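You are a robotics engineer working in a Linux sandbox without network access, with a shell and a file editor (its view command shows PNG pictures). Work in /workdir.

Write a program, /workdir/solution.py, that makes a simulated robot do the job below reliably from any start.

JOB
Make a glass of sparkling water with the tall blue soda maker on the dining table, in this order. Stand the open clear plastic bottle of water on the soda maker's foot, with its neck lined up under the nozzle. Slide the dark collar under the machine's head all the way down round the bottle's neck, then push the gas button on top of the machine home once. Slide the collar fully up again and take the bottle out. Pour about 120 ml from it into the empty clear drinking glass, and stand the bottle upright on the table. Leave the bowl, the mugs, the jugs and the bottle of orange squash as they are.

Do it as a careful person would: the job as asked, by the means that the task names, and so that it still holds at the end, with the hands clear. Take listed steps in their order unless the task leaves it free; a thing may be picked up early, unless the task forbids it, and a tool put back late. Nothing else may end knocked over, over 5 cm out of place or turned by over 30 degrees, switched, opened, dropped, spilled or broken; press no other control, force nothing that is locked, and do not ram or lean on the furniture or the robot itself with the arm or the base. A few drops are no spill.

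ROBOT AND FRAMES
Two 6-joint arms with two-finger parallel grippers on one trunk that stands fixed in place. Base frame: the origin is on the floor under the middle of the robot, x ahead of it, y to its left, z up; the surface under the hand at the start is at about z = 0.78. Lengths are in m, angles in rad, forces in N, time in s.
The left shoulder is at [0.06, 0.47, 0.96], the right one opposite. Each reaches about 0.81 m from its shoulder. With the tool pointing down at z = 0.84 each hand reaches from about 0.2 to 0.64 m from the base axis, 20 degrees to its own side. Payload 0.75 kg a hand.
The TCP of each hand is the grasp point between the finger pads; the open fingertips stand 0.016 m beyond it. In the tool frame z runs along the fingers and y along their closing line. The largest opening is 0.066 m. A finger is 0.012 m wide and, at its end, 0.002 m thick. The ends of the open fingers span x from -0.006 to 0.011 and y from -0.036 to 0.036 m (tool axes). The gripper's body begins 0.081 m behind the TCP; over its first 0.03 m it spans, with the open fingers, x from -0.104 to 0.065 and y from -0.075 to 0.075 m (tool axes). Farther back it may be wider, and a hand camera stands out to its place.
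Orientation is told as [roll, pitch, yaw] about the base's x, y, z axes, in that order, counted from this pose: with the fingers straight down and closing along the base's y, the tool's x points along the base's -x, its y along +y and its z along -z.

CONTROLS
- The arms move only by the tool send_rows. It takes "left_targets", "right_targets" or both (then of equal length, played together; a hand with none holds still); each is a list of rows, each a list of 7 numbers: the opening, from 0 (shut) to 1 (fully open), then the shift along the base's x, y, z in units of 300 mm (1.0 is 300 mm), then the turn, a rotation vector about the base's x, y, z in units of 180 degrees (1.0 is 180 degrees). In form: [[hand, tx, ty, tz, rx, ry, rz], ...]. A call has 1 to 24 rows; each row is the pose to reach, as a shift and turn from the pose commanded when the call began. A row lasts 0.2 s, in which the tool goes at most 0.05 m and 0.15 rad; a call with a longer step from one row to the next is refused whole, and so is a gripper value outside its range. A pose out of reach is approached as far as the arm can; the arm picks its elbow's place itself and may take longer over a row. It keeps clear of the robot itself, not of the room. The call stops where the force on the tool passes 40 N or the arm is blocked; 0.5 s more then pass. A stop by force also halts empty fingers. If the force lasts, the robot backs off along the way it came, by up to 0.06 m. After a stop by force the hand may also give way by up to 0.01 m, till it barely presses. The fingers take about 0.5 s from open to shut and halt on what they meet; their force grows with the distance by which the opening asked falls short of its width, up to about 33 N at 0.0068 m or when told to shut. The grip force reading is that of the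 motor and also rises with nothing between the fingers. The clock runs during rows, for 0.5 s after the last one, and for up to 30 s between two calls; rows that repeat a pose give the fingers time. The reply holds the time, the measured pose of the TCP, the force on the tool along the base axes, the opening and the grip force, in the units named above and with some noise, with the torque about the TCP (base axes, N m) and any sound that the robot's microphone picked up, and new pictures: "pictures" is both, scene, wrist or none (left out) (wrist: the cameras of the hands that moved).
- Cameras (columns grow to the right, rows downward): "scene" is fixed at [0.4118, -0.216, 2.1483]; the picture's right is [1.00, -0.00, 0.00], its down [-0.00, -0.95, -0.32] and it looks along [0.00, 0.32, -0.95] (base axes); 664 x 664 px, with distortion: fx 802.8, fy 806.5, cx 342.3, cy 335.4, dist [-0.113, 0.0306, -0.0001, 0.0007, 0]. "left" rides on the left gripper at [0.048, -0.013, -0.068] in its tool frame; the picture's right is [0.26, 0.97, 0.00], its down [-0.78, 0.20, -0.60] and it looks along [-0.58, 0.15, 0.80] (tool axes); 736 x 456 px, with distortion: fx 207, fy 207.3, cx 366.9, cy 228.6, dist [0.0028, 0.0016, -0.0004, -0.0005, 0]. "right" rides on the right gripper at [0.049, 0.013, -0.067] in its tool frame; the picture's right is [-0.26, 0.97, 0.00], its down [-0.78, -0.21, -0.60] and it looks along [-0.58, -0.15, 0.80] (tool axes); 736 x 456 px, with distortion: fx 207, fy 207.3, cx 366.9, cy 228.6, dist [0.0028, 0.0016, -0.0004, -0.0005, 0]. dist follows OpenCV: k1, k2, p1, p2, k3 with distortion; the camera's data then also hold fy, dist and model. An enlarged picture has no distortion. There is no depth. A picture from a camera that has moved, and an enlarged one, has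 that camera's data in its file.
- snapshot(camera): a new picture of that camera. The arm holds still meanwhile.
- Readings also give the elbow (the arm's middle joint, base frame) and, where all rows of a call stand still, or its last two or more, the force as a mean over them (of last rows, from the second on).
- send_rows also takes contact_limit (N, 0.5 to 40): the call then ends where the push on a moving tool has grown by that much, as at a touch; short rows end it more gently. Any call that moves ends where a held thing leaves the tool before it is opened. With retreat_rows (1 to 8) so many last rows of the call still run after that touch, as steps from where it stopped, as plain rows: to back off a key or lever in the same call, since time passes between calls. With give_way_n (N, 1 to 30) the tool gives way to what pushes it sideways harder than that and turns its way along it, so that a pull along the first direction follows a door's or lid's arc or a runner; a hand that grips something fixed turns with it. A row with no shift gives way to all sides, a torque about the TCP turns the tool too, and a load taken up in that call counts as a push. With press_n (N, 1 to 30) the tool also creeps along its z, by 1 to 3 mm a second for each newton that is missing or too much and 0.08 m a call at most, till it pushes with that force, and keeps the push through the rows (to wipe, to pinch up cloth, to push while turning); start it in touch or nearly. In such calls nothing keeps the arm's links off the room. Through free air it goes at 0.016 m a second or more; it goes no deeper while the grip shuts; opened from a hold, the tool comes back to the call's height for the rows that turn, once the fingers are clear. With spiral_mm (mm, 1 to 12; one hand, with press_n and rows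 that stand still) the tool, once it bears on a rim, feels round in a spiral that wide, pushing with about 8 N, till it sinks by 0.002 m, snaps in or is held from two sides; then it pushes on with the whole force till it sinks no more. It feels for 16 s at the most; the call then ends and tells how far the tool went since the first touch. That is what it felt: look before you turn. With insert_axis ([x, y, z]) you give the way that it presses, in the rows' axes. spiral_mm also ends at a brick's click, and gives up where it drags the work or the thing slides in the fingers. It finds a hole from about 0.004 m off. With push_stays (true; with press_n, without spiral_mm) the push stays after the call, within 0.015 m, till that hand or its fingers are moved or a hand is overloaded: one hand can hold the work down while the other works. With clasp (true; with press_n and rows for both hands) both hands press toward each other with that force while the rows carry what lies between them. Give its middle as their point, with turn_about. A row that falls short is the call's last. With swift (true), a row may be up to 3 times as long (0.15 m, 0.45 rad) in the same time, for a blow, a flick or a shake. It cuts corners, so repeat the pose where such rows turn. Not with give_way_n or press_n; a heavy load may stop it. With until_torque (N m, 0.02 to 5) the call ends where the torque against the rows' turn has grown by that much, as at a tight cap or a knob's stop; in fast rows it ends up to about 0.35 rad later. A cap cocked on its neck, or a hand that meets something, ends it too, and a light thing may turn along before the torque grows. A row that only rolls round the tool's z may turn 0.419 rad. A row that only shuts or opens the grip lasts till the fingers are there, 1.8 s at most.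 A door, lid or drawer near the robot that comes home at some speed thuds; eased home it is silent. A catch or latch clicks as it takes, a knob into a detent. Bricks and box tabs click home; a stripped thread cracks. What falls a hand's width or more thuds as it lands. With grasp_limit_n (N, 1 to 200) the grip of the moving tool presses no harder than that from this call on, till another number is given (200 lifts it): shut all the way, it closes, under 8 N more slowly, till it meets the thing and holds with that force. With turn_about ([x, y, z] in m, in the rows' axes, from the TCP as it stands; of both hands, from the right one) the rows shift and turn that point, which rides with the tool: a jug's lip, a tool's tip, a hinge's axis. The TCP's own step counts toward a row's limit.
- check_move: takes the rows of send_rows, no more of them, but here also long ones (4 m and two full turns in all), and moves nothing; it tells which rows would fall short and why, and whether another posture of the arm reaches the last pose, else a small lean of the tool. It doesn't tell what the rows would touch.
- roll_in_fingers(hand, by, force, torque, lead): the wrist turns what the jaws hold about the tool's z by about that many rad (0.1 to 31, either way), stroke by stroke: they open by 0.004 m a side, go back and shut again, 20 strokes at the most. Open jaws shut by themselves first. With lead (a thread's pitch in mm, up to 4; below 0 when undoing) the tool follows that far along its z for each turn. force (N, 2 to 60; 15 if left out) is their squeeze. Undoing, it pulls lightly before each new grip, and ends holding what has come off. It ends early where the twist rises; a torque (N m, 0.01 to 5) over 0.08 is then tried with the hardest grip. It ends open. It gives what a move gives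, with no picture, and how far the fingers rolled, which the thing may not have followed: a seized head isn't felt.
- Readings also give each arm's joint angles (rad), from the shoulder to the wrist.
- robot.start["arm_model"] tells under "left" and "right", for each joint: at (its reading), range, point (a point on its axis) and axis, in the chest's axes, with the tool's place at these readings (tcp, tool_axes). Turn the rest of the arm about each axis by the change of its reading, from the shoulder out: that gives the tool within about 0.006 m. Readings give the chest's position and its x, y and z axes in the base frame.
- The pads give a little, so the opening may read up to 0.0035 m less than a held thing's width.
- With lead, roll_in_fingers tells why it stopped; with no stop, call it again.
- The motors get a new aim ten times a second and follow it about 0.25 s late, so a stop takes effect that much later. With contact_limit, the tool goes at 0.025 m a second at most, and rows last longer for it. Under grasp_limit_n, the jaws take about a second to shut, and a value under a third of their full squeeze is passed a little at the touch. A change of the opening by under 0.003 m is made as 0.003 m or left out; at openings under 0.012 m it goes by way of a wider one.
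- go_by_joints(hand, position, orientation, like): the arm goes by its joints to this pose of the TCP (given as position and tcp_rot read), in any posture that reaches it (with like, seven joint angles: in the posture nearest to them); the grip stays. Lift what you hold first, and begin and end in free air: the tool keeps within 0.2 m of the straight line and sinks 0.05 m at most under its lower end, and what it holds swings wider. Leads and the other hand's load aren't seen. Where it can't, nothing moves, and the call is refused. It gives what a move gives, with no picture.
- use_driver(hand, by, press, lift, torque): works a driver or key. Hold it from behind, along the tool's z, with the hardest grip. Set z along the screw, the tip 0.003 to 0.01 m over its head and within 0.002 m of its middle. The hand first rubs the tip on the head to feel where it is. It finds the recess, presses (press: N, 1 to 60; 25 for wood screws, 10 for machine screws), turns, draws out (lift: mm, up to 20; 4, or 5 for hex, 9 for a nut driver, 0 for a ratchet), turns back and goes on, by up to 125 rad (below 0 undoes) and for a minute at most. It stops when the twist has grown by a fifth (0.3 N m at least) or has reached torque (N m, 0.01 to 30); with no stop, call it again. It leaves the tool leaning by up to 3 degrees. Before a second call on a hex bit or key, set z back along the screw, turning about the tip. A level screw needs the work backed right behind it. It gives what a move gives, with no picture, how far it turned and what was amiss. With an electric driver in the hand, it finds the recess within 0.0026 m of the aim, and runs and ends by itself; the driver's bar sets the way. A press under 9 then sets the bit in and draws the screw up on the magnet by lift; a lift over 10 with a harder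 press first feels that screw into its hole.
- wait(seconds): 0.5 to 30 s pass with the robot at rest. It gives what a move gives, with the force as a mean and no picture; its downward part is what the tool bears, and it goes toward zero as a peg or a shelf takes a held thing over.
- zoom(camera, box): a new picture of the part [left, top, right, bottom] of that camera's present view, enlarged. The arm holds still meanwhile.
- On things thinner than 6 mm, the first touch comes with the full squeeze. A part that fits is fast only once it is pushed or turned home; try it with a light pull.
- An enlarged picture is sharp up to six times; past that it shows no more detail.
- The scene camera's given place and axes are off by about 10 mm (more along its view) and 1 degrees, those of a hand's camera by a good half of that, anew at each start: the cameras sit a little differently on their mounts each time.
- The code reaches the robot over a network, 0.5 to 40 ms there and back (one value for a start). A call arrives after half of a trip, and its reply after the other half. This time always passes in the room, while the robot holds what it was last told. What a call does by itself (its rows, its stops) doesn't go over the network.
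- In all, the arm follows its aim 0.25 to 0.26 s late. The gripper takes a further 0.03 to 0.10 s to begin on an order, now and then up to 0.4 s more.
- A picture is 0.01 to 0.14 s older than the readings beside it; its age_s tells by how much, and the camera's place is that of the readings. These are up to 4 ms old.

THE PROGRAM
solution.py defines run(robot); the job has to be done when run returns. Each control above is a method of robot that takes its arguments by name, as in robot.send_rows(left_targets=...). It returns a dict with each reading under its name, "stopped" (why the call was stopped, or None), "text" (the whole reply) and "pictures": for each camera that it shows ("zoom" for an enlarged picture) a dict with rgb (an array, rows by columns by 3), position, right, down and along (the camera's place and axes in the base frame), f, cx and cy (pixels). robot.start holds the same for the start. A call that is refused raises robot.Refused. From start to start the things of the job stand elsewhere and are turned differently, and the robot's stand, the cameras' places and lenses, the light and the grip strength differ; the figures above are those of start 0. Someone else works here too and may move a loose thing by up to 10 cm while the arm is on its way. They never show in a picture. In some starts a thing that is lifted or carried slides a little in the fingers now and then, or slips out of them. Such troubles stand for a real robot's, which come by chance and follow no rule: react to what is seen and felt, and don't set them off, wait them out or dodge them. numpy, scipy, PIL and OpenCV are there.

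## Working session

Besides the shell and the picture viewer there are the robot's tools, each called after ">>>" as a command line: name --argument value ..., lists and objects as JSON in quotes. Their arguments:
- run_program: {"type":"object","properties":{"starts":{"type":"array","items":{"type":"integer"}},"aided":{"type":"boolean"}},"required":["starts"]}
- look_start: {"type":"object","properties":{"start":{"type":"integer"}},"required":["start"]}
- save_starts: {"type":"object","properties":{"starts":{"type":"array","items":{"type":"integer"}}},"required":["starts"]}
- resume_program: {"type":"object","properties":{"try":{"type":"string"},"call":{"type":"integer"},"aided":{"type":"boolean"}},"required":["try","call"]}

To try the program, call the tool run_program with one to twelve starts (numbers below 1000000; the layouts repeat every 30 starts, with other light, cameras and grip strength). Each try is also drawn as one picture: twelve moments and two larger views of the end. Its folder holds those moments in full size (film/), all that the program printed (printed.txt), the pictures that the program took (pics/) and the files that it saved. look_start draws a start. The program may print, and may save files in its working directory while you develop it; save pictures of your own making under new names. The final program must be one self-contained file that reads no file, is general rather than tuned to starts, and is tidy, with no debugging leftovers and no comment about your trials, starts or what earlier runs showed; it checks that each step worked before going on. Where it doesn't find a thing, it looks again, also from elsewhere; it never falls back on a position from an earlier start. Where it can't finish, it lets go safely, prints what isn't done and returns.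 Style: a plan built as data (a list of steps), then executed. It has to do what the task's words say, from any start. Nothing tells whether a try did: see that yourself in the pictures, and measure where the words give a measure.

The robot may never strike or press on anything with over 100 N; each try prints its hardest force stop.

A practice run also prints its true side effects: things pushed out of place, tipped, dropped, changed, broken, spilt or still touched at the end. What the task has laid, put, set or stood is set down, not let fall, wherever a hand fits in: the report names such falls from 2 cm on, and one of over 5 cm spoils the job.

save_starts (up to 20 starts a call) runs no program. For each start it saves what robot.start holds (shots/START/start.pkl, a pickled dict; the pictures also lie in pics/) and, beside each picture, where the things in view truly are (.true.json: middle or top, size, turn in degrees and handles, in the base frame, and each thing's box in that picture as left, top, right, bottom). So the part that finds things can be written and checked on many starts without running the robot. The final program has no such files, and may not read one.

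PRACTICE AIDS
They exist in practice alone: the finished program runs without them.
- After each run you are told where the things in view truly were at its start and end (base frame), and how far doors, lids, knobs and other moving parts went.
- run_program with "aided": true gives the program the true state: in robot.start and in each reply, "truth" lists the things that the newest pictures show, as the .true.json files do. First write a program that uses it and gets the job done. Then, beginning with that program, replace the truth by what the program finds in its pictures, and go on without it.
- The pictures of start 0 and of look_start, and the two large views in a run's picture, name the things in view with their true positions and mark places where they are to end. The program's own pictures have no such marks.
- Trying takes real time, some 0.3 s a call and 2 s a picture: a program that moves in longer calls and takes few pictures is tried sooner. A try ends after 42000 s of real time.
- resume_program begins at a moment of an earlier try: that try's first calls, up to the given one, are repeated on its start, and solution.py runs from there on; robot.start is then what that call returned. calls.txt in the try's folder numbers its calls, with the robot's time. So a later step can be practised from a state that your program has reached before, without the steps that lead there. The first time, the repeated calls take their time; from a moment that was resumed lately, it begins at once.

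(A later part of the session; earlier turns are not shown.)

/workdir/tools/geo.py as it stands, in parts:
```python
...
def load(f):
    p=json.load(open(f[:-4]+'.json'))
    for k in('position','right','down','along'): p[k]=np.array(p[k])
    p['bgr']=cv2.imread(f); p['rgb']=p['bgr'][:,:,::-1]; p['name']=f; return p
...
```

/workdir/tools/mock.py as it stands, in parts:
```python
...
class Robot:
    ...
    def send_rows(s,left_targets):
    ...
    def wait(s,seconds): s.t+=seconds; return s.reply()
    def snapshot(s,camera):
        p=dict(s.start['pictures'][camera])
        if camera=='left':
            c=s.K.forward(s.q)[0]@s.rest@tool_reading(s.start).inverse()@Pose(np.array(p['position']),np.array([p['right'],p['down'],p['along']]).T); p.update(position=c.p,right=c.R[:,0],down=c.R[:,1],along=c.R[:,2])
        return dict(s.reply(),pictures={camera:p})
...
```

```bash
cd /workdir; grep -v '^$' runs/019_start7/printed.txt | cut -c1-260 | sed 's/\[0.0, 0.0, -1.0\]//' | head -30
```

```text
[0, 0, 0] [0.5208, 0.1832, 1.029] [-12.1, 8.8, 1.7] [-12.14, 9.03, 0.58] [-0.16, -0.36, 0.04] [0.546, 0.239, 0.0, 2.108, -0.042, -0.784, -1.534] collar 0.0941 [0.585, 0.2, 1.057]  None None
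[0, 0, 0.007] [0.5206, 0.1827, 1.0292] [-13.1, 8.8, -4.4] [-13.09, 10.04, -4.77] [-0.19, -0.45, 0.15] [0.548, 0.234, 0.0, 2.105, -0.038, -0.766, -1.536] collar 0.0941 [0.585, 0.199, 1.057]  None None
[0, 0, 0.007] [0.5209, 0.1824, 1.0296] [-10.8, 6.4, -7.9] [-11.41, 7.18, -8.02] [-0.23, -0.54, 0.21] [0.548, 0.227, 0.0, 2.1, -0.038, -0.74, -1.536] collar 0.0942 [0.585, 0.199, 1.057]  None None
[0, 0, 0.007] [0.5217, 0.1821, 1.0303] [-10.0, 3.3, -11.3] [-9.75, 4.19, -11.29] [-0.38, -0.5, 0.28] [0.548, 0.222, 0.0, 2.094, -0.04, -0.716, -1.532] collar 0.0942 [0.586, 0.199, 1.057]  None None
[0, 0, 0.007] [0.522, 0.1818, 1.0307] [-5.8, 2.9, -16.0] [-6.12, 3.17, -15.05] [-0.42, -0.6, 0.11] [0.548, 0.215, 0.0, 2.089, -0.04, -0.689, -1.532] collar 0.0941 [0.586, 0.199, 1.057] [-0.01, 0.0, -1.0] None None
[0, 0, 0.007] [0.5232, 0.1819, 1.032] [-3.3, 1.1, -16.3] [-3.41, 0.86, -17.53] [-0.44, -0.51, 0.25] [0.545, 0.209, 0.0, 2.082, -0.051, -0.668, -1.518] collar 0.0941 [0.587, 0.198, 1.058] [-0.01, 0.0, -1.0] None None
[0, 0, 0.007] [0.5241, 0.1817, 1.0328] [-0.7, 0.5, -22.3] [-1.69, 0.66, -20.9] [-0.47, -0.58, 0.17] [0.545, 0.206, 0.0, 2.075, -0.054, -0.646, -1.517] collar 0.0941 [0.588, 0.198, 1.059] [-0.01, 0.0, -1.0] None None
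[0, 0, 0.007] [0.5253, 0.182, 1.034] [3.9, -2.9, -22.9] [2.18, -0.97, -23.79] [-0.49, -0.5, 0.07] [0.543, 0.201, 0.0, 2.066, -0.058, -0.62, -1.513] collar 0.094 [0.59, 0.198, 1.06] [-0.02, 0.0, -1.0] None None
[0, 0, 0.007] [0.5255, 0.1821, 1.0344] [3.9, -2.0, -26.9] [3.76, -1.75, -27.06] [-0.42, -0.59, 0.07] [0.541, 0.195, 0.0, 2.061, -0.061, -0.595, -1.511] collar 0.0938 [0.59, 0.198, 1.06] [-0.02, 0.0, -1.0] None None
[0, 0, 0.007] [0.5268, 0.1816, 1.0401] [4.0, -1.2, -27.6] [3.74, -0.18, -27.42] [-0.34, -0.52, 0.03] [0.541, 0.185, 0.0, 2.049, -0.059, -0.571, -1.51] collar 0.089 [0.591, 0.198, 1.065] [-0.02, 0.0, -1.0] None None
[0, 0, 0.007] [0.528, 0.1816, 1.0469] [3.0, -0.4, -27.3] [2.74, -0.74, -27.29] [-0.41, -0.49, 0.11] [0.541, 0.173, 0.0, 2.039, -0.059, -0.546, -1.506] collar 0.0829 [0.592, 0.198, 1.072] [-0.03, 0.0, -1.0] None None
[0, 0, 0.007] [0.5289, 0.1812, 1.0529] [3.0, -0.6, -26.8] [3.1, -0.64, -26.86] [-0.42, -0.45, 0.18] [0.541, 0.164, 0.0, 2.026, -0.061, -0.525, -1.503] collar 0.0776 [0.593, 0.197, 1.078] [-0.03, 0.0, -1.0] None None
[0, 0, 0.007] [0.5292, 0.1812, 1.0604] [3.4, -0.5, -26.3] [3.77, -0.62, -27.02] [-0.44, -0.5, 0.2] [0.541, 0.15, 0.0, 2.016, -0.063, -0.503, -1.503] collar 0.07 [0.593, 0.197, 1.085] [-0.03, 0.0, -1.0] None None
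[0, 0, 0.007] [0.5289, 0.181, 1.0676] [4.0, -1.5, -26.0] [3.39, -1.28, -26.58] [-0.44, -0.49, 0.22] [0.541, 0.136, 0.0, 2.007, -0.068, -0.48, -1.496] collar 0.0625 [0.593, 0.197, 1.093] [-0.03, 0.0, -1.0] None None
[0, 0, 0.007] [0.5298, 0.1807, 1.0744] [4.3, -1.3, -25.6] [3.59, -1.45, -26.3] [-0.48, -0.47, 0.16] [0.539, 0.127, 0.0, 1.993, -0.072, -0.456, -1.491] collar 0.0562 [0.594, 0.197, 1.099] [-0.03, 0.0, -1.0] None None
[0, 0, 0.007] [0.5303, 0.1807, 1.0815] [4.0, -0.6, -26.2] [4.25, -1.28, -26.22] [-0.43, -0.44, 0.16] [0.539, 0.117, 0.0, 1.981, -0.075, -0.431, -1.489] collar 0.0492 [0.594, 0.197, 1.106] [-0.03, 0.0, -1.0] None None
down
[0, 0, -0.007] [0.5302, 0.1805, 1.0841] [13.3, -5.3, -15.6] [13.33, -5.8, -14.95] [0.23, 0.41, 0.13] [0.539, 0.115, 0.0, 1.981, -0.077, -0.443, -1.489] collar 0.0463 [0.594, 0.197, 1.109] [-0.03, 0.0, -1.0] None None
[0, 0, -0.007] [0.5289, 0.1804, 1.0852] [13.1, -8.0, -10.7] [13.81, -7.69, -10.35] [0.12, 0.32, 0.19] [0.541, 0.115, 0.0, 1.99, -0.075, -0.469, -1.491] collar 0.0442 [0.592, 0.197, 1.111] [-0.03, 0.0, -1.0] None None
[0, 0, -0.007] [0.5269, 0.1803, 1.0852] [8.8, -3.7, -7.1] [9.12, -4.15, -6.98] [0.31, 0.4, 0.07] [0.543, 0.115, 0.0, 2.0, -0.075, -0.492, -1.492] collar 0.043 [0.591, 0.196, 1.111] [-0.02, 0.0, -1.0] None None
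[0, 0, -0.007] [0.5244, 0.1804, 1.0841] [6.2, -2.9, -5.0] [5.64, -3.29, -4.49] [0.29, 0.46, 0.14] [0.545, 0.115, 0.0, 2.014, -0.073, -0.517, -1.497] collar 0.0428 [0.588, 0.197, 1.11] [-0.01, 0.0, -1.0] None None
[0, 0, -0.007] [0.5235, 0.1806, 1.0833] [-0.8, -0.1, -2.3] [0.78, 0.11, -1.76] [0.37, 0.46, 0.01] [0.545, 0.117, 0.0, 2.023, -0.075, -0.538, -1.499] collar 0.0427 [0.587, 0.197, 1.11] [-0.01, 0.0, -1.0] None None
[0, 0, -0.007] [0.5226, 0.1804, 1.0826] [-1.2, -0.2, 1.5] [-0.13, 0.65, 1.75] [0.41, 0.49, 0.03] [0.545, 0.122, 0.0, 2.03, -0.073, -0.565, -1.501] collar 0.0427 [0.586, 0.197, 1.109] [-0.01, 0.0, -1.0] None None
[0, 0, -0.007] [0.5215, 0.1802, 1.0819] [-2.6, 2.0, 3.9] [-2.79, 1.71, 3.96] [0.41, 0.48, 0.04] [0.546, 0.126, 0.0, 2.039, -0.07, -0.592, -1.506] collar 0.0426 [0.585, 0.197, 1.109] [-0.01, 0.0, -1.0] None None
[0, 0, -0.007] [0.5202, 0.18, 1.0805] [-4.4, 2.6, 6.6] [-4.17, 2.63, 6.56] [0.41, 0.45, 0.06] [0.548, 0.131, 0.0, 2.049, -0.065, -0.623, -1.513] collar 0.0426 [0.584, 0.197, 1.108]  None None
[0, 0, -0.007] [0.5199, 0.1799, 1.0801] [-2.3, 1.9, 9.1] [-3.25, 2.05, 9.05] [0.47, 0.53, -0.14] [0.548, 0.138, 0.0, 2.054, -0.063, -0.649, -1.517] collar 0.0426 [0.583, 0.197, 1.108]  None None
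[0, 0, -0.007] [0.5198, 0.1797, 1.0798] [-5.1, 1.4, 11.3] [-4.74, 0.8, 11.65] [0.34, 0.54, 0.04] [0.548, 0.145, 0.0, 2.058, -0.063, -0.674, -1.517] collar 0.0427 [0.583, 0.197, 1.108]  None None
[0, 0, -0.007] [0.5195, 0.1797, 1.0796] [3.0, -3.1, 15.4] [2.75, -1.7, 15.24] [0.5, 0.47, -0.09] [0.548, 0.152, 0.0, 2.061, -0.061, -0.703, -1.518] collar 0.0427 [0.583, 0.197, 1.108]  None None
[0, 0, -0.007] [0.5199, 0.1795, 1.0753] [-1.8, 0.9, 16.6] [-2.59, 1.05, 16.9] [0.47, 0.44, -0.09] [0.548, 0.164, 0.0, 2.066, -0.061, -0.73, -1.52] collar 0.0469 [0.583, 0.197, 1.104]  None None
[0, 0, -0.007] [0.5199, 0.1792, 1.0699] [-2.9, 2.2, 17.0] [-2.68, 1.4, 16.79] [0.4, 0.41, -0.13] [0.548, 0.176, 0.0, 2.073, -0.061, -0.749, -1.52] collar 0.0524 [0.583, 0.197, 1.098]  None None
```

```bash
cd /workdir; python3 - <<'E'
import pickle,numpy as np
L=pickle.load(open('runs/017_start7/log.pkl','rb'))['log']
for l in L:
    if l['k']=='send_rows' and 137<=l['n']<=140:
        r=np.array(l['kw']['left_targets']); print(l['n'],len(r),np.round(r[-1,1:4]*300,1),np.round(r[-1,4:]*180,2))
E
cat > solution.py <<'E'
import numpy as np, pickle
def run(robot):
    L = {l['n']: l for l in pickle.load(open('/workdir/runs/017_start7/log.pkl', 'rb'))['log'] if l['k'] == 'send_rows'}
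    def say(tag, r):
        s = robot.snapshot(camera='left'); T = {t['name']: t for t in s.get('truth', [])}
        c = T.get('soda maker collar', {})
        print(tag, np.round(r['left_position'], 4).tolist(), r.get('left_mean force', r['left_ft_force']), r['left_ft_torque'], np.round(r['left_joint angles'], 3).tolist(), r['left_opening'], 'collar', c.get('now'), c.get('centre'), c.get('axis'), r['stopped'])
    def step(d, n=2, rot=(0, 0, 0), **k):
        rows = [[0, *(np.array(d) * (i + 1) / n / .3).tolist(), *(np.array(rot) * (i + 1) / n / 180).tolist()] for i in range(n)]
        r = robot.send_rows(left_targets=rows + rows[-1:] * 2, **k); say((d, rot), r); return r
    for n in (137, 138, 139):
        say(n, robot.send_rows(**L[n]['kw']))
    say('wait', robot.wait(seconds=3))
    for i in range(4): step([.002, -.001, 0])
    for i in range(3): step([0, 0, 0], rot=(.9, 1.8, 0))
    for i in range(6):
        r = step([0, 0, .007])
        if r['stopped']: break
    print('\n' * 1500)
E
```

```text
137 5 [-2.7  1.8 35.6] [-0.81 -1.43  0.07]
138 3 [-1.9  1.1 19.9] [-1.26 -2.07 -0.01]
139 4 [-3.2  1.6 19.7] [-1.22 -2.03 -0.04]
140 4 [-3.3  1.7 14.2] [ 0.15 -0.3   0.04]
```

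>>> resume_program --try "017_start7" --call 136 --aided true

```text
start 7: the program ran to its end; ended at 179 s after 32 calls; force stops 1, the hardest at 40 N; side effects: soda maker collar is still touched; picture: runs/020_start7/film.png
truly, at the start (base frame, m): soda bottle middle [0.39, -0.097, 0.894], turned 98.0 degrees; soda maker's seat top [0.59, 0.2, 0.795], turned -90.0 degrees; soda maker collar middle [0.585, 0.2, 1.15], slid to 0.0006 (shut 0.0, open 0.095); soda maker gas button middle [0.61, 0.2, 1.236], slid to -0.0 (shut 0.0, open 0.004); juice glass middle [0.336, 0.462, 0.828], turned 36.0 degrees; dining table top [0.44, -0.08, 0.78], turned 90.0 degrees
truly, at the end (base frame, m): soda bottle middle [0.595, 0.197, 0.917], turned 133.0 degrees; soda maker collar middle [0.598, 0.195, 1.089], slid to 0.069 (shut 0.0, open 0.095); soda maker gas button middle [0.631, 0.197, 1.242], slid to -0.0 (shut 0.0, open 0.004); juice glass middle [0.336, 0.462, 0.828], turned 36.0 degrees; dining table top [0.44, -0.08, 0.78], turned 90.0 degrees; soda maker middle [0.635, 0.197, 1.012], turned -88.0 degrees; breakfast bowl middle [0.67, 0.43, 0.81], turned 90.0 degrees; lid middle [0.87, -0.07, 1.058], turned -90.0 degrees; wet lettuce leaf middle [0.689, -0.092, 0.792], turned -82.0 degrees; wilted lettuce leaf middle [0.88, 0.161, 0.784], turned 99.0 degrees; green side plate middle [0.69, -0.13, 0.792], turned 90.0 degrees
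truly, parts that move: soda maker collar slides from 0 (shut) to 95 (open) mm: 0.6 at the start, 0.6 to 94.1 on the way, 69 at the end; soda maker gas button slides from 0 (shut) to 4 (open) mm: -0 at the start, -0 to -0 on the way, -0 at the end
[0, 0, 0.007], (0, 0, 0)) [0.531, 0.1812, 1.0619] [6.34, -2.36, -28.38] [-0.45, -0.54, 0.14] [0.539, 0.152, 0.0, 2.007, -0.065, -0.494, -1.494] 0.0067 collar 0.0699 [0.595, 0.197, 1.086] [-0.04, 0.0, -1.0] None
([0, 0, 0.007], (0, 0, 0)) [0.5322, 0.1805, 1.0629] [10.54, -5.11, -31.03] [-0.5, -0.58, 0.19] [0.539, 0.15, 0.0, 1.998, -0.07, -0.473, -1.489] 0.0067 collar 0.0696 [0.596, 0.197, 1.087] [-0.04, 0.0, -1.0] None
([0, 0, 0.007], (0, 0, 0)) [0.5338, 0.1794, 1.0646] [13.85, -7.16, -33.94] [-0.5, -0.63, 0.21] [0.539, 0.148, 0.0, 1.984, -0.073, -0.447, -1.484] 0.007 collar 0.0692 [0.598, 0.196, 1.089] [-0.05, 0.0, -1.0] None
([0, 0, 0.007], (0, 0, 0)) [0.5348, 0.179, 1.0654] [16.24, -8.62, -34.56] [-0.27, -0.57, 0.12] [0.539, 0.148, 0.0, 1.972, -0.073, -0.421, -1.48] 0.007 collar 0.069 [0.598, 0.195, 1.089] [-0.05, 0.0, -1.0] stopped in row 4 (left hand): the force on the tool passed its limit at 40 N (the readings are from after the stop); the commanded pose is now the measured one
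```

```bash
cd /workdir; grep -v '^$' runs/020_start7/printed.txt | cut -c1-260 | head -30
```

```text
137 [0.5208, 0.1837, 1.0299] [0.4, 0.4, -19.4] [-0.41, -0.56, 0.07] [0.545, 0.218, 0.0, 2.101, -0.044, -0.716, -1.534] 0.0065 collar 0.0941 [0.585, 0.2, 1.057] [0.0, 0.0, -1.0] None
138 [0.5218, 0.1835, 1.0317] [3.6, -1.5, -25.0] [0.23, 0.32, 0.18] [0.545, 0.215, 0.0, 2.094, -0.045, -0.705, -1.529] 0.0065 collar 0.0928 [0.586, 0.2, 1.059] [0.0, 0.0, -1.0] None
139 [0.5221, 0.1834, 1.0347] [11.8, -7.4, -35.7] [0.02, 0.13, 0.05] [0.543, 0.213, 0.0, 2.093, -0.049, -0.71, -1.524] 0.0065 collar 0.0903 [0.587, 0.2, 1.061] [-0.01, 0.0, -1.0] None
wait [0.523, 0.1835, 1.0377] [12.59, -7.36, -35.04] [-0.02, 0.08, 0.08] [0.543, 0.209, 0.0, 2.089, -0.049, -0.71, -1.524] 0.0065 collar 0.0876 [0.587, 0.2, 1.065] [-0.01, 0.0, -1.0] None
([0.002, -0.001, 0], (0, 0, 0)) [0.5234, 0.1833, 1.0397] [8.35, -5.53, -32.95] [0.01, 0.17, 0.11] [0.541, 0.209, 0.0, 2.086, -0.052, -0.71, -1.52] 0.0065 collar 0.0862 [0.588, 0.2, 1.066] [-0.01, 0.0, -1.0] None
([0.002, -0.001, 0], (0, 0, 0)) [0.5251, 0.1829, 1.0438] [5.86, -2.48, -32.3] [-0.21, -0.23, 0.0] [0.541, 0.208, 0.0, 2.077, -0.052, -0.71, -1.52] 0.0065 collar 0.0832 [0.59, 0.2, 1.07] [-0.02, 0.0, -1.0] None
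([0.002, -0.001, 0], (0, 0, 0)) [0.5269, 0.1822, 1.0478] [3.16, -0.3, -29.79] [-0.11, -0.14, 0.03] [0.541, 0.208, 0.0, 2.068, -0.052, -0.707, -1.518] 0.0065 collar 0.0805 [0.592, 0.199, 1.074] [-0.02, 0.0, -1.0] None
([0.002, -0.001, 0], (0, 0, 0)) [0.5282, 0.1817, 1.0515] [0.11, 0.28, -27.04] [-0.22, -0.03, 0.12] [0.539, 0.206, 0.0, 2.059, -0.052, -0.705, -1.517] 0.0065 collar 0.0779 [0.593, 0.199, 1.077] [-0.03, 0.0, -1.0] None
([0, 0, 0], (0.9, 1.8, 0)) [0.5289, 0.1817, 1.0524] [2.71, -0.74, -26.55] [-0.33, -0.3, 0.09] [0.539, 0.194, 0.0, 2.051, -0.054, -0.654, -1.511] 0.0065 collar 0.0775 [0.594, 0.198, 1.078] [-0.03, 0.0, -1.0] None
([0, 0, 0], (0.9, 1.8, 0)) [0.5286, 0.182, 1.0529] [3.14, -1.31, -26.58] [-0.46, -0.49, 0.15] [0.539, 0.178, 0.0, 2.042, -0.059, -0.599, -1.508] 0.0065 collar 0.0769 [0.593, 0.198, 1.078] [-0.03, 0.0, -1.0] None
([0, 0, 0], (0.9, 1.8, 0)) [0.5285, 0.182, 1.0531] [3.62, -1.06, -26.35] [-0.43, -0.63, 0.08] [0.539, 0.164, 0.0, 2.033, -0.061, -0.541, -1.503] 0.0067 collar 0.0767 [0.592, 0.198, 1.078] [-0.03, 0.0, -1.0] None
([0, 0, 0.007], (0, 0, 0)) [0.5295, 0.1818, 1.059] [3.66, -0.98, -26.48] [-0.42, -0.49, 0.11] [0.539, 0.155, 0.0, 2.019, -0.065, -0.515, -1.496] 0.0067 collar 0.0715 [0.594, 0.198, 1.084] [-0.03, 0.0, -1.0] None
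([0, 0, 0.007], (0, 0, 0)) [0.531, 0.1812, 1.0619] [6.34, -2.36, -28.38] [-0.45, -0.54, 0.14] [0.539, 0.152, 0.0, 2.007, -0.065, -0.494, -1.494] 0.0067 collar 0.0699 [0.595, 0.197, 1.086] [-0.04, 0.0, -1.0] None
([0, 0, 0.007], (0, 0, 0)) [0.5322, 0.1805, 1.0629] [10.54, -5.11, -31.03] [-0.5, -0.58, 0.19] [0.539, 0.15, 0.0, 1.998, -0.07, -0.473, -1.489] 0.0067 collar 0.0696 [0.596, 0.197, 1.087] [-0.04, 0.0, -1.0] None
([0, 0, 0.007], (0, 0, 0)) [0.5338, 0.1794, 1.0646] [13.85, -7.16, -33.94] [-0.5, -0.63, 0.21] [0.539, 0.148, 0.0, 1.984, -0.073, -0.447, -1.484] 0.007 collar 0.0692 [0.598, 0.196, 1.089] [-0.05, 0.0, -1.0] None
([0, 0, 0.007], (0, 0, 0)) [0.5348, 0.179, 1.0654] [16.24, -8.62, -34.56] [-0.27, -0.57, 0.12] [0.539, 0.148, 0.0, 1.972, -0.073, -0.421, -1.48] 0.007 collar 0.069 [0.598, 0.195, 1.089] [-0.05, 0.0, -1.0] stopped in row 4 (left hand): the force on the tool pas
```

```bash
cd /workdir; cat > solution.py <<'E'
import numpy as np, pickle
def run(robot):
    def say(tag, r, snap):
        c = {}
        if snap:
            s = robot.snapshot(camera='left'); T = {t['name']: t for t in s.get('truth', [])}; c = T.get('soda maker collar', {})
        print(tag, r['clock'], np.round(r['left_position'], 4).tolist(), r.get('left_mean force', r['left_ft_force']), np.round(r['left_joint angles'], 3)[[1, 3, 5]].tolist(), c.get('now', ''), c.get('centre', ''), (r['stopped'] or '')[:20], 'heard' in r['text'] and r['text'][r['text'].index('heard'):][:30] or '')
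    def step(d, n=2, snap=False):
        rows = [[0, *(np.array(d) * (i + 1) / n / .3).tolist(), 0, 0, 0] for i in range(n)]
        r = robot.send_rows(left_targets=rows + rows[-1:] * 2); say(d[2], r, snap); return r
    z0 = robot.start['left_position'][2]
    for top in (.02, .085, .04):
        print('up')
        for i in range(30):
            r = step([0, 0, .012], snap=i % 3 == 2)
            if r['stopped'] or r['left_ft_force'][2] < -33 or r['left_position'][2] > z0 + top: break
        print('down')
        for i in range(30):
            r = step([0, 0, -.012], snap=i % 3 == 2)
            if r['stopped'] or r['left_ft_force'][2] > 21: break
    print('\n' * 1500)
E
```

```text
(no output)
```

>>> resume_program --try "017_start7" --call 136 --aided true

```text
start 7: the program ran to its end; ended at 225 s after 67 calls; force stops 1, the hardest at 40 N; side effects: soda maker collar is still touched; picture: runs/021_start7/film.png
truly, at the start (base frame, m): soda bottle middle [0.39, -0.097, 0.894], turned 98.0 degrees; soda maker's seat top [0.59, 0.2, 0.795], turned -90.0 degrees; soda maker collar middle [0.585, 0.2, 1.15], slid to 0.0006 (shut 0.0, open 0.095); soda maker gas button middle [0.61, 0.2, 1.236], slid to -0.0 (shut 0.0, open 0.004); juice glass middle [0.336, 0.462, 0.828], turned 36.0 degrees; dining table top [0.44, -0.08, 0.78], turned 90.0 degrees
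truly, at the end (base frame, m): soda bottle middle [0.59, 0.193, 0.913], turned 134.0 degrees; soda maker collar middle [0.588, 0.191, 1.059], slid to 0.095 (shut 0.0, open 0.095); soda maker gas button middle [0.617, 0.193, 1.238], slid to -0.0 (shut 0.0, open 0.004); juice glass middle [0.336, 0.462, 0.828], turned 36.0 degrees; dining table top [0.44, -0.08, 0.78], turned 90.0 degrees; soda maker middle [0.627, 0.194, 1.008], turned -87.0 degrees; breakfast bowl middle [0.67, 0.43, 0.81], turned 90.0 degrees; wet lettuce leaf middle [0.689, -0.092, 0.792], turned -82.0 degrees; lid middle [0.87, -0.07, 1.058], turned -90.0 degrees; wilted lettuce leaf middle [0.88, 0.161, 0.784], turned 99.0 degrees; green side plate middle [0.69, -0.13, 0.792], turned 90.0 degrees; wet lettuce leaf middle [0.689, -0.137, 0.792], turned -80.0 degrees; yellow dish cloth middle [0.797, 0.442, 0.781], its own corners [[0.871, 0.365, 0.781], [0.873, 0.513, 0.781], [0.726, 0.518, 0.781], [0.724, 0.37, 0.781]], 100% lying open; bottle of squash middle [0.87, -0.07, 0.921], turned -90.0 degrees
truly, parts that move: soda maker collar slides from 0 (shut) to 95 (open) mm: 0.6 at the start, 0.6 to 95 on the way, 95 at the end; soda maker gas button slides from 0 (shut) to 4 (open) mm: -0 at the start, -0 to -0 on the way, -0 at the end
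.73, -13.64] [0.222, 2.094, -0.709]    
0.012 212.7 [0.5223, 0.1797, 1.0312] [-3.56, 0.08, -18.72] [0.213, 2.08, -0.665] 0.095 [0.586, 0.197, 1.057]  
0.012 214.0 [0.5236, 0.1796, 1.0324] [1.14, -0.81, -24.42] [0.202, 2.068, -0.62]    
0.012 215.3 [0.5261, 0.1796, 1.038] [2.97, -1.1, -27.03] [0.19, 2.051, -0.576]    
0.012 216.7 [0.5284, 0.1797, 1.0399] [10.03, -6.02, -31.88] [0.187, 2.037, -0.541] 0.0911 [0.592, 0.197, 1.065]  
0.012 217.9 [0.5312, 0.1795, 1.0418] [15.46, -9.38, -34.82] [0.185, 2.018, -0.506]   stopped in row 4 (le 
down
-0.012 219.3 [0.5304, 0.1793, 1.0407] [-4.55, 1.75, 7.61] [0.194, 2.03, -0.552]    
-0.012 220.6 [0.5298, 0.1786, 1.0397] [-7.52, 4.16, 11.7] [0.204, 2.04, -0.6]    
-0.012 221.9 [0.5301, 0.1777, 1.0394] [-12.54, 7.09, 17.44] [0.216, 2.044, -0.639] 0.0911 [0.593, 0.195, 1.065]  
-0.012 223.3 [0.5262, 0.1728, 1.0331] [-17.76, 7.88, 20.82] [0.234, 2.054, -0.679]    
-0.012 224.6 [0.5255, 0.1724, 1.0322] [-21.16, 10.1, 26.74] [0.244, 2.061, -0.719]
```

```bash
cd /workdir; grep -v '^$' runs/021_start7/printed.txt | cut -c1-200 | head -100
```

```text
up
0.012 156.1 [0.521, 0.1826, 1.0296] [-10.69, 8.21, -6.97] [0.229, 2.101, -0.747]    
0.012 157.5 [0.5217, 0.1819, 1.0303] [-8.07, 4.61, -12.86] [0.22, 2.093, -0.707]    
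0.012 158.8 [0.5228, 0.1818, 1.0317] [-3.5, 1.5, -18.38] [0.209, 2.082, -0.667] 0.0941 [0.587, 0.198, 1.058]  
0.012 160.2 [0.5248, 0.182, 1.0335] [0.18, -0.62, -23.56] [0.201, 2.07, -0.621]    
0.012 161.5 [0.5265, 0.1821, 1.0372] [2.83, -1.36, -27.16] [0.19, 2.056, -0.581]    
0.012 162.9 [0.5276, 0.1819, 1.0489] [3.14, -0.97, -26.82] [0.168, 2.037, -0.539] 0.0808 [0.592, 0.198, 1.074]  
0.012 164.2 [0.5293, 0.1814, 1.0603] [3.04, -0.87, -27.02] [0.15, 2.016, -0.499]    
down
-0.012 165.6 [0.529, 0.1809, 1.0652] [14.22, -7.47, -12.27] [0.148, 2.018, -0.527]    
-0.012 166.9 [0.5249, 0.1811, 1.0642] [7.94, -4.41, -6.45] [0.148, 2.039, -0.567]    
-0.012 168.2 [0.5225, 0.1807, 1.0638] [1.1, 0.89, -0.72] [0.154, 2.054, -0.609] 0.0615 [0.586, 0.197, 1.091]  
-0.012 169.6 [0.5215, 0.1805, 1.063] [-3.36, 2.03, 4.24] [0.164, 2.063, -0.656]    
-0.012 170.9 [0.5206, 0.1801, 1.0615] [-6.4, 3.61, 8.73] [0.176, 2.073, -0.705]    
-0.012 172.3 [0.52, 0.1796, 1.0609] [-5.12, 3.57, 13.8] [0.19, 2.08, -0.752] 0.0615 [0.584, 0.197, 1.089]  
-0.012 173.7 [0.52, 0.1794, 1.0556] [-3.22, 2.5, 16.51] [0.208, 2.087, -0.792]    
-0.012 175.0 [0.5199, 0.1794, 1.0433] [-2.15, 1.36, 16.46] [0.237, 2.098, -0.831]    
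-0.012 176.3 [0.5198, 0.179, 1.0301] [-7.24, 2.45, 16.67] [0.269, 2.107, -0.869] 0.0922 [0.584, 0.197, 1.059]  
-0.012 177.7 [0.5198, 0.1789, 1.0271] [-8.68, 4.12, 21.76] [0.286, 2.11, -0.911]    
up
0.012 179.0 [0.5197, 0.1791, 1.0273] [-3.46, 1.46, 10.35] [0.278, 2.11, -0.888]    
0.012 180.4 [0.5198, 0.1791, 1.0277] [-6.46, 1.65, 4.12] [0.262, 2.108, -0.843]    
0.012 181.7 [0.5197, 0.1793, 1.0281] [-2.74, -0.99, -1.8] [0.248, 2.105, -0.801] 0.095 [0.584, 0.197, 1.056]  
0.012 183.1 [0.5199, 0.1796, 1.0283] [-7.8, 2.79, -7.51] [0.236, 2.1, -0.754]    
0.012 184.4 [0.5209, 0.1798, 1.029] [-7.8, 2.61, -13.51] [0.222, 2.091, -0.707]    
0.012 185.7 [0.5223, 0.18, 1.0308] [-3.42, 0.77, -19.46] [0.213, 2.08, -0.665] 0.095 [0.586, 0.197, 1.057]  
0.012 187.1 [0.5228, 0.1801, 1.0315] [1.65, -1.5, -24.52] [0.202, 2.073, -0.623]    
0.012 188.4 [0.5248, 0.1801, 1.0374] [3.93, -1.89, -27.22] [0.188, 2.056, -0.579]    
0.012 189.8 [0.5277, 0.1803, 1.0428] [7.83, -4.78, -30.57] [0.18, 2.037, -0.539] 0.0873 [0.592, 0.197, 1.068]  
0.012 191.2 [0.5313, 0.1794, 1.0456] [14.71, -7.89, -35.0] [0.178, 2.014, -0.501]    
down
-0.012 192.5 [0.5307, 0.1794, 1.0494] [24.4, -13.62, -20.45] [0.178, 2.019, -0.529]    
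-0.012 193.8 [0.5271, 0.1791, 1.0495] [17.41, -9.3, -14.64] [0.176, 2.037, -0.567]    
-0.012 195.2 [0.5239, 0.1792, 1.0501] [9.32, -6.72, -8.12] [0.176, 2.054, -0.606] 0.0771 [0.588, 0.196, 1.076]  
-0.012 196.5 [0.5214, 0.1799, 1.0501] [1.8, -1.55, -1.72] [0.178, 2.07, -0.644]    
-0.012 197.9 [0.5203, 0.1797, 1.0488] [-2.29, 0.24, 3.14] [0.188, 2.08, -0.691]    
-0.012 199.2 [0.5194, 0.1795, 1.0475] [-4.94, 3.09, 7.77] [0.202, 2.089, -0.74] 0.0751 [0.583, 0.197, 1.076]  
-0.012 200.6 [0.5195, 0.1792, 1.0471] [-7.01, 4.33, 12.66] [0.216, 2.093, -0.785]    
-0.012 201.9 [0.5192, 0.1787, 1.0431] [-5.36, 2.29, 16.64] [0.236, 2.1, -0.829]    
-0.012 203.2 [0.5191, 0.1786, 1.03] [-7.32, 4.09, 16.7] [0.267, 2.108, -0.871] 0.0923 [0.583, 0.197, 1.058]  
-0.012 204.6 [0.5191, 0.1786, 1.0271] [-9.96, 5.5, 21.08] [0.286, 2.112, -0.913]    
up
0.012 205.9 [0.519, 0.1788, 1.0274] [-7.88, 3.91, 9.8] [0.276, 2.112, -0.885]    
0.012 207.3 [0.519, 0.1789, 1.0275] [-6.41, 2.23, 4.39] [0.262, 2.11, -0.843]    
0.012 208.6 [0.519, 0.1791, 1.0278] [-6.56, 0.9, -1.8] [0.248, 2.107, -0.801] 0.095 [0.583, 0.197, 1.056]  
0.012 210.0 [0.5194, 0.1793, 1.0285] [-6.22, 1.2, -7.74] [0.234, 2.101, -0.752]    
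0.012 211.3 [0.5201, 0.1796, 1.029] [-7.4, 1.73, -13.64] [0.222, 2.094, -0.709]    
0.012 212.7 [0.5223, 0.1797, 1.0312] [-3.56, 0.08, -18.72] [0.213, 2.08, -0.665] 0.095 [0.586, 0.197, 1.057]  
0.012 214.0 [0.5236, 0.1796, 1.0324] [1.14, -0.81, -24.42] [0.202, 2.068, -0.62]    
0.012 215.3 [0.5261, 0.1796, 1.038] [2.97, -1.1, -27.03] [0.19, 2.051, -0.576]    
0.012 216.7 [0.5284, 0.1797, 1.0399] [10.03, -6.02, -31.88] [0.187, 2.037, -0.541] 0.0911 [0.592, 0.197, 1.065]  
0.012 217.9 [0.5312, 0.1795, 1.0418] [15.46, -9.38, -34.82] [0.185, 2.018, -0.506]   stopped in row 4 (le 
down
-0.012 219.3 [0.5304, 0.1793, 1.0407] [-4.55, 1.75, 7.61] [0.194, 2.03, -0.552]    
-0.012 220.6 [0.5298, 0.1786, 1.0397] [-7.52, 4.16, 11.7] [0.204, 2.04, -0.6]    
-0.012 221.9 [0.5301, 0.1777, 1.0394] [-12.54, 7.09, 17.44] [0.216, 2.044, -0.639] 0.0911 [0.593, 0.195, 1.065]  
-0.012 223.3 [0.5262, 0.1728, 1.0331] [-17.76, 7.88, 20.82] [0.234, 2.054, -0.679]    
-0.012 224.6 [0.5255, 0.1724, 1.0322] [-21.16, 10.1, 26.74] [0.244, 2.061, -0.719]    
```

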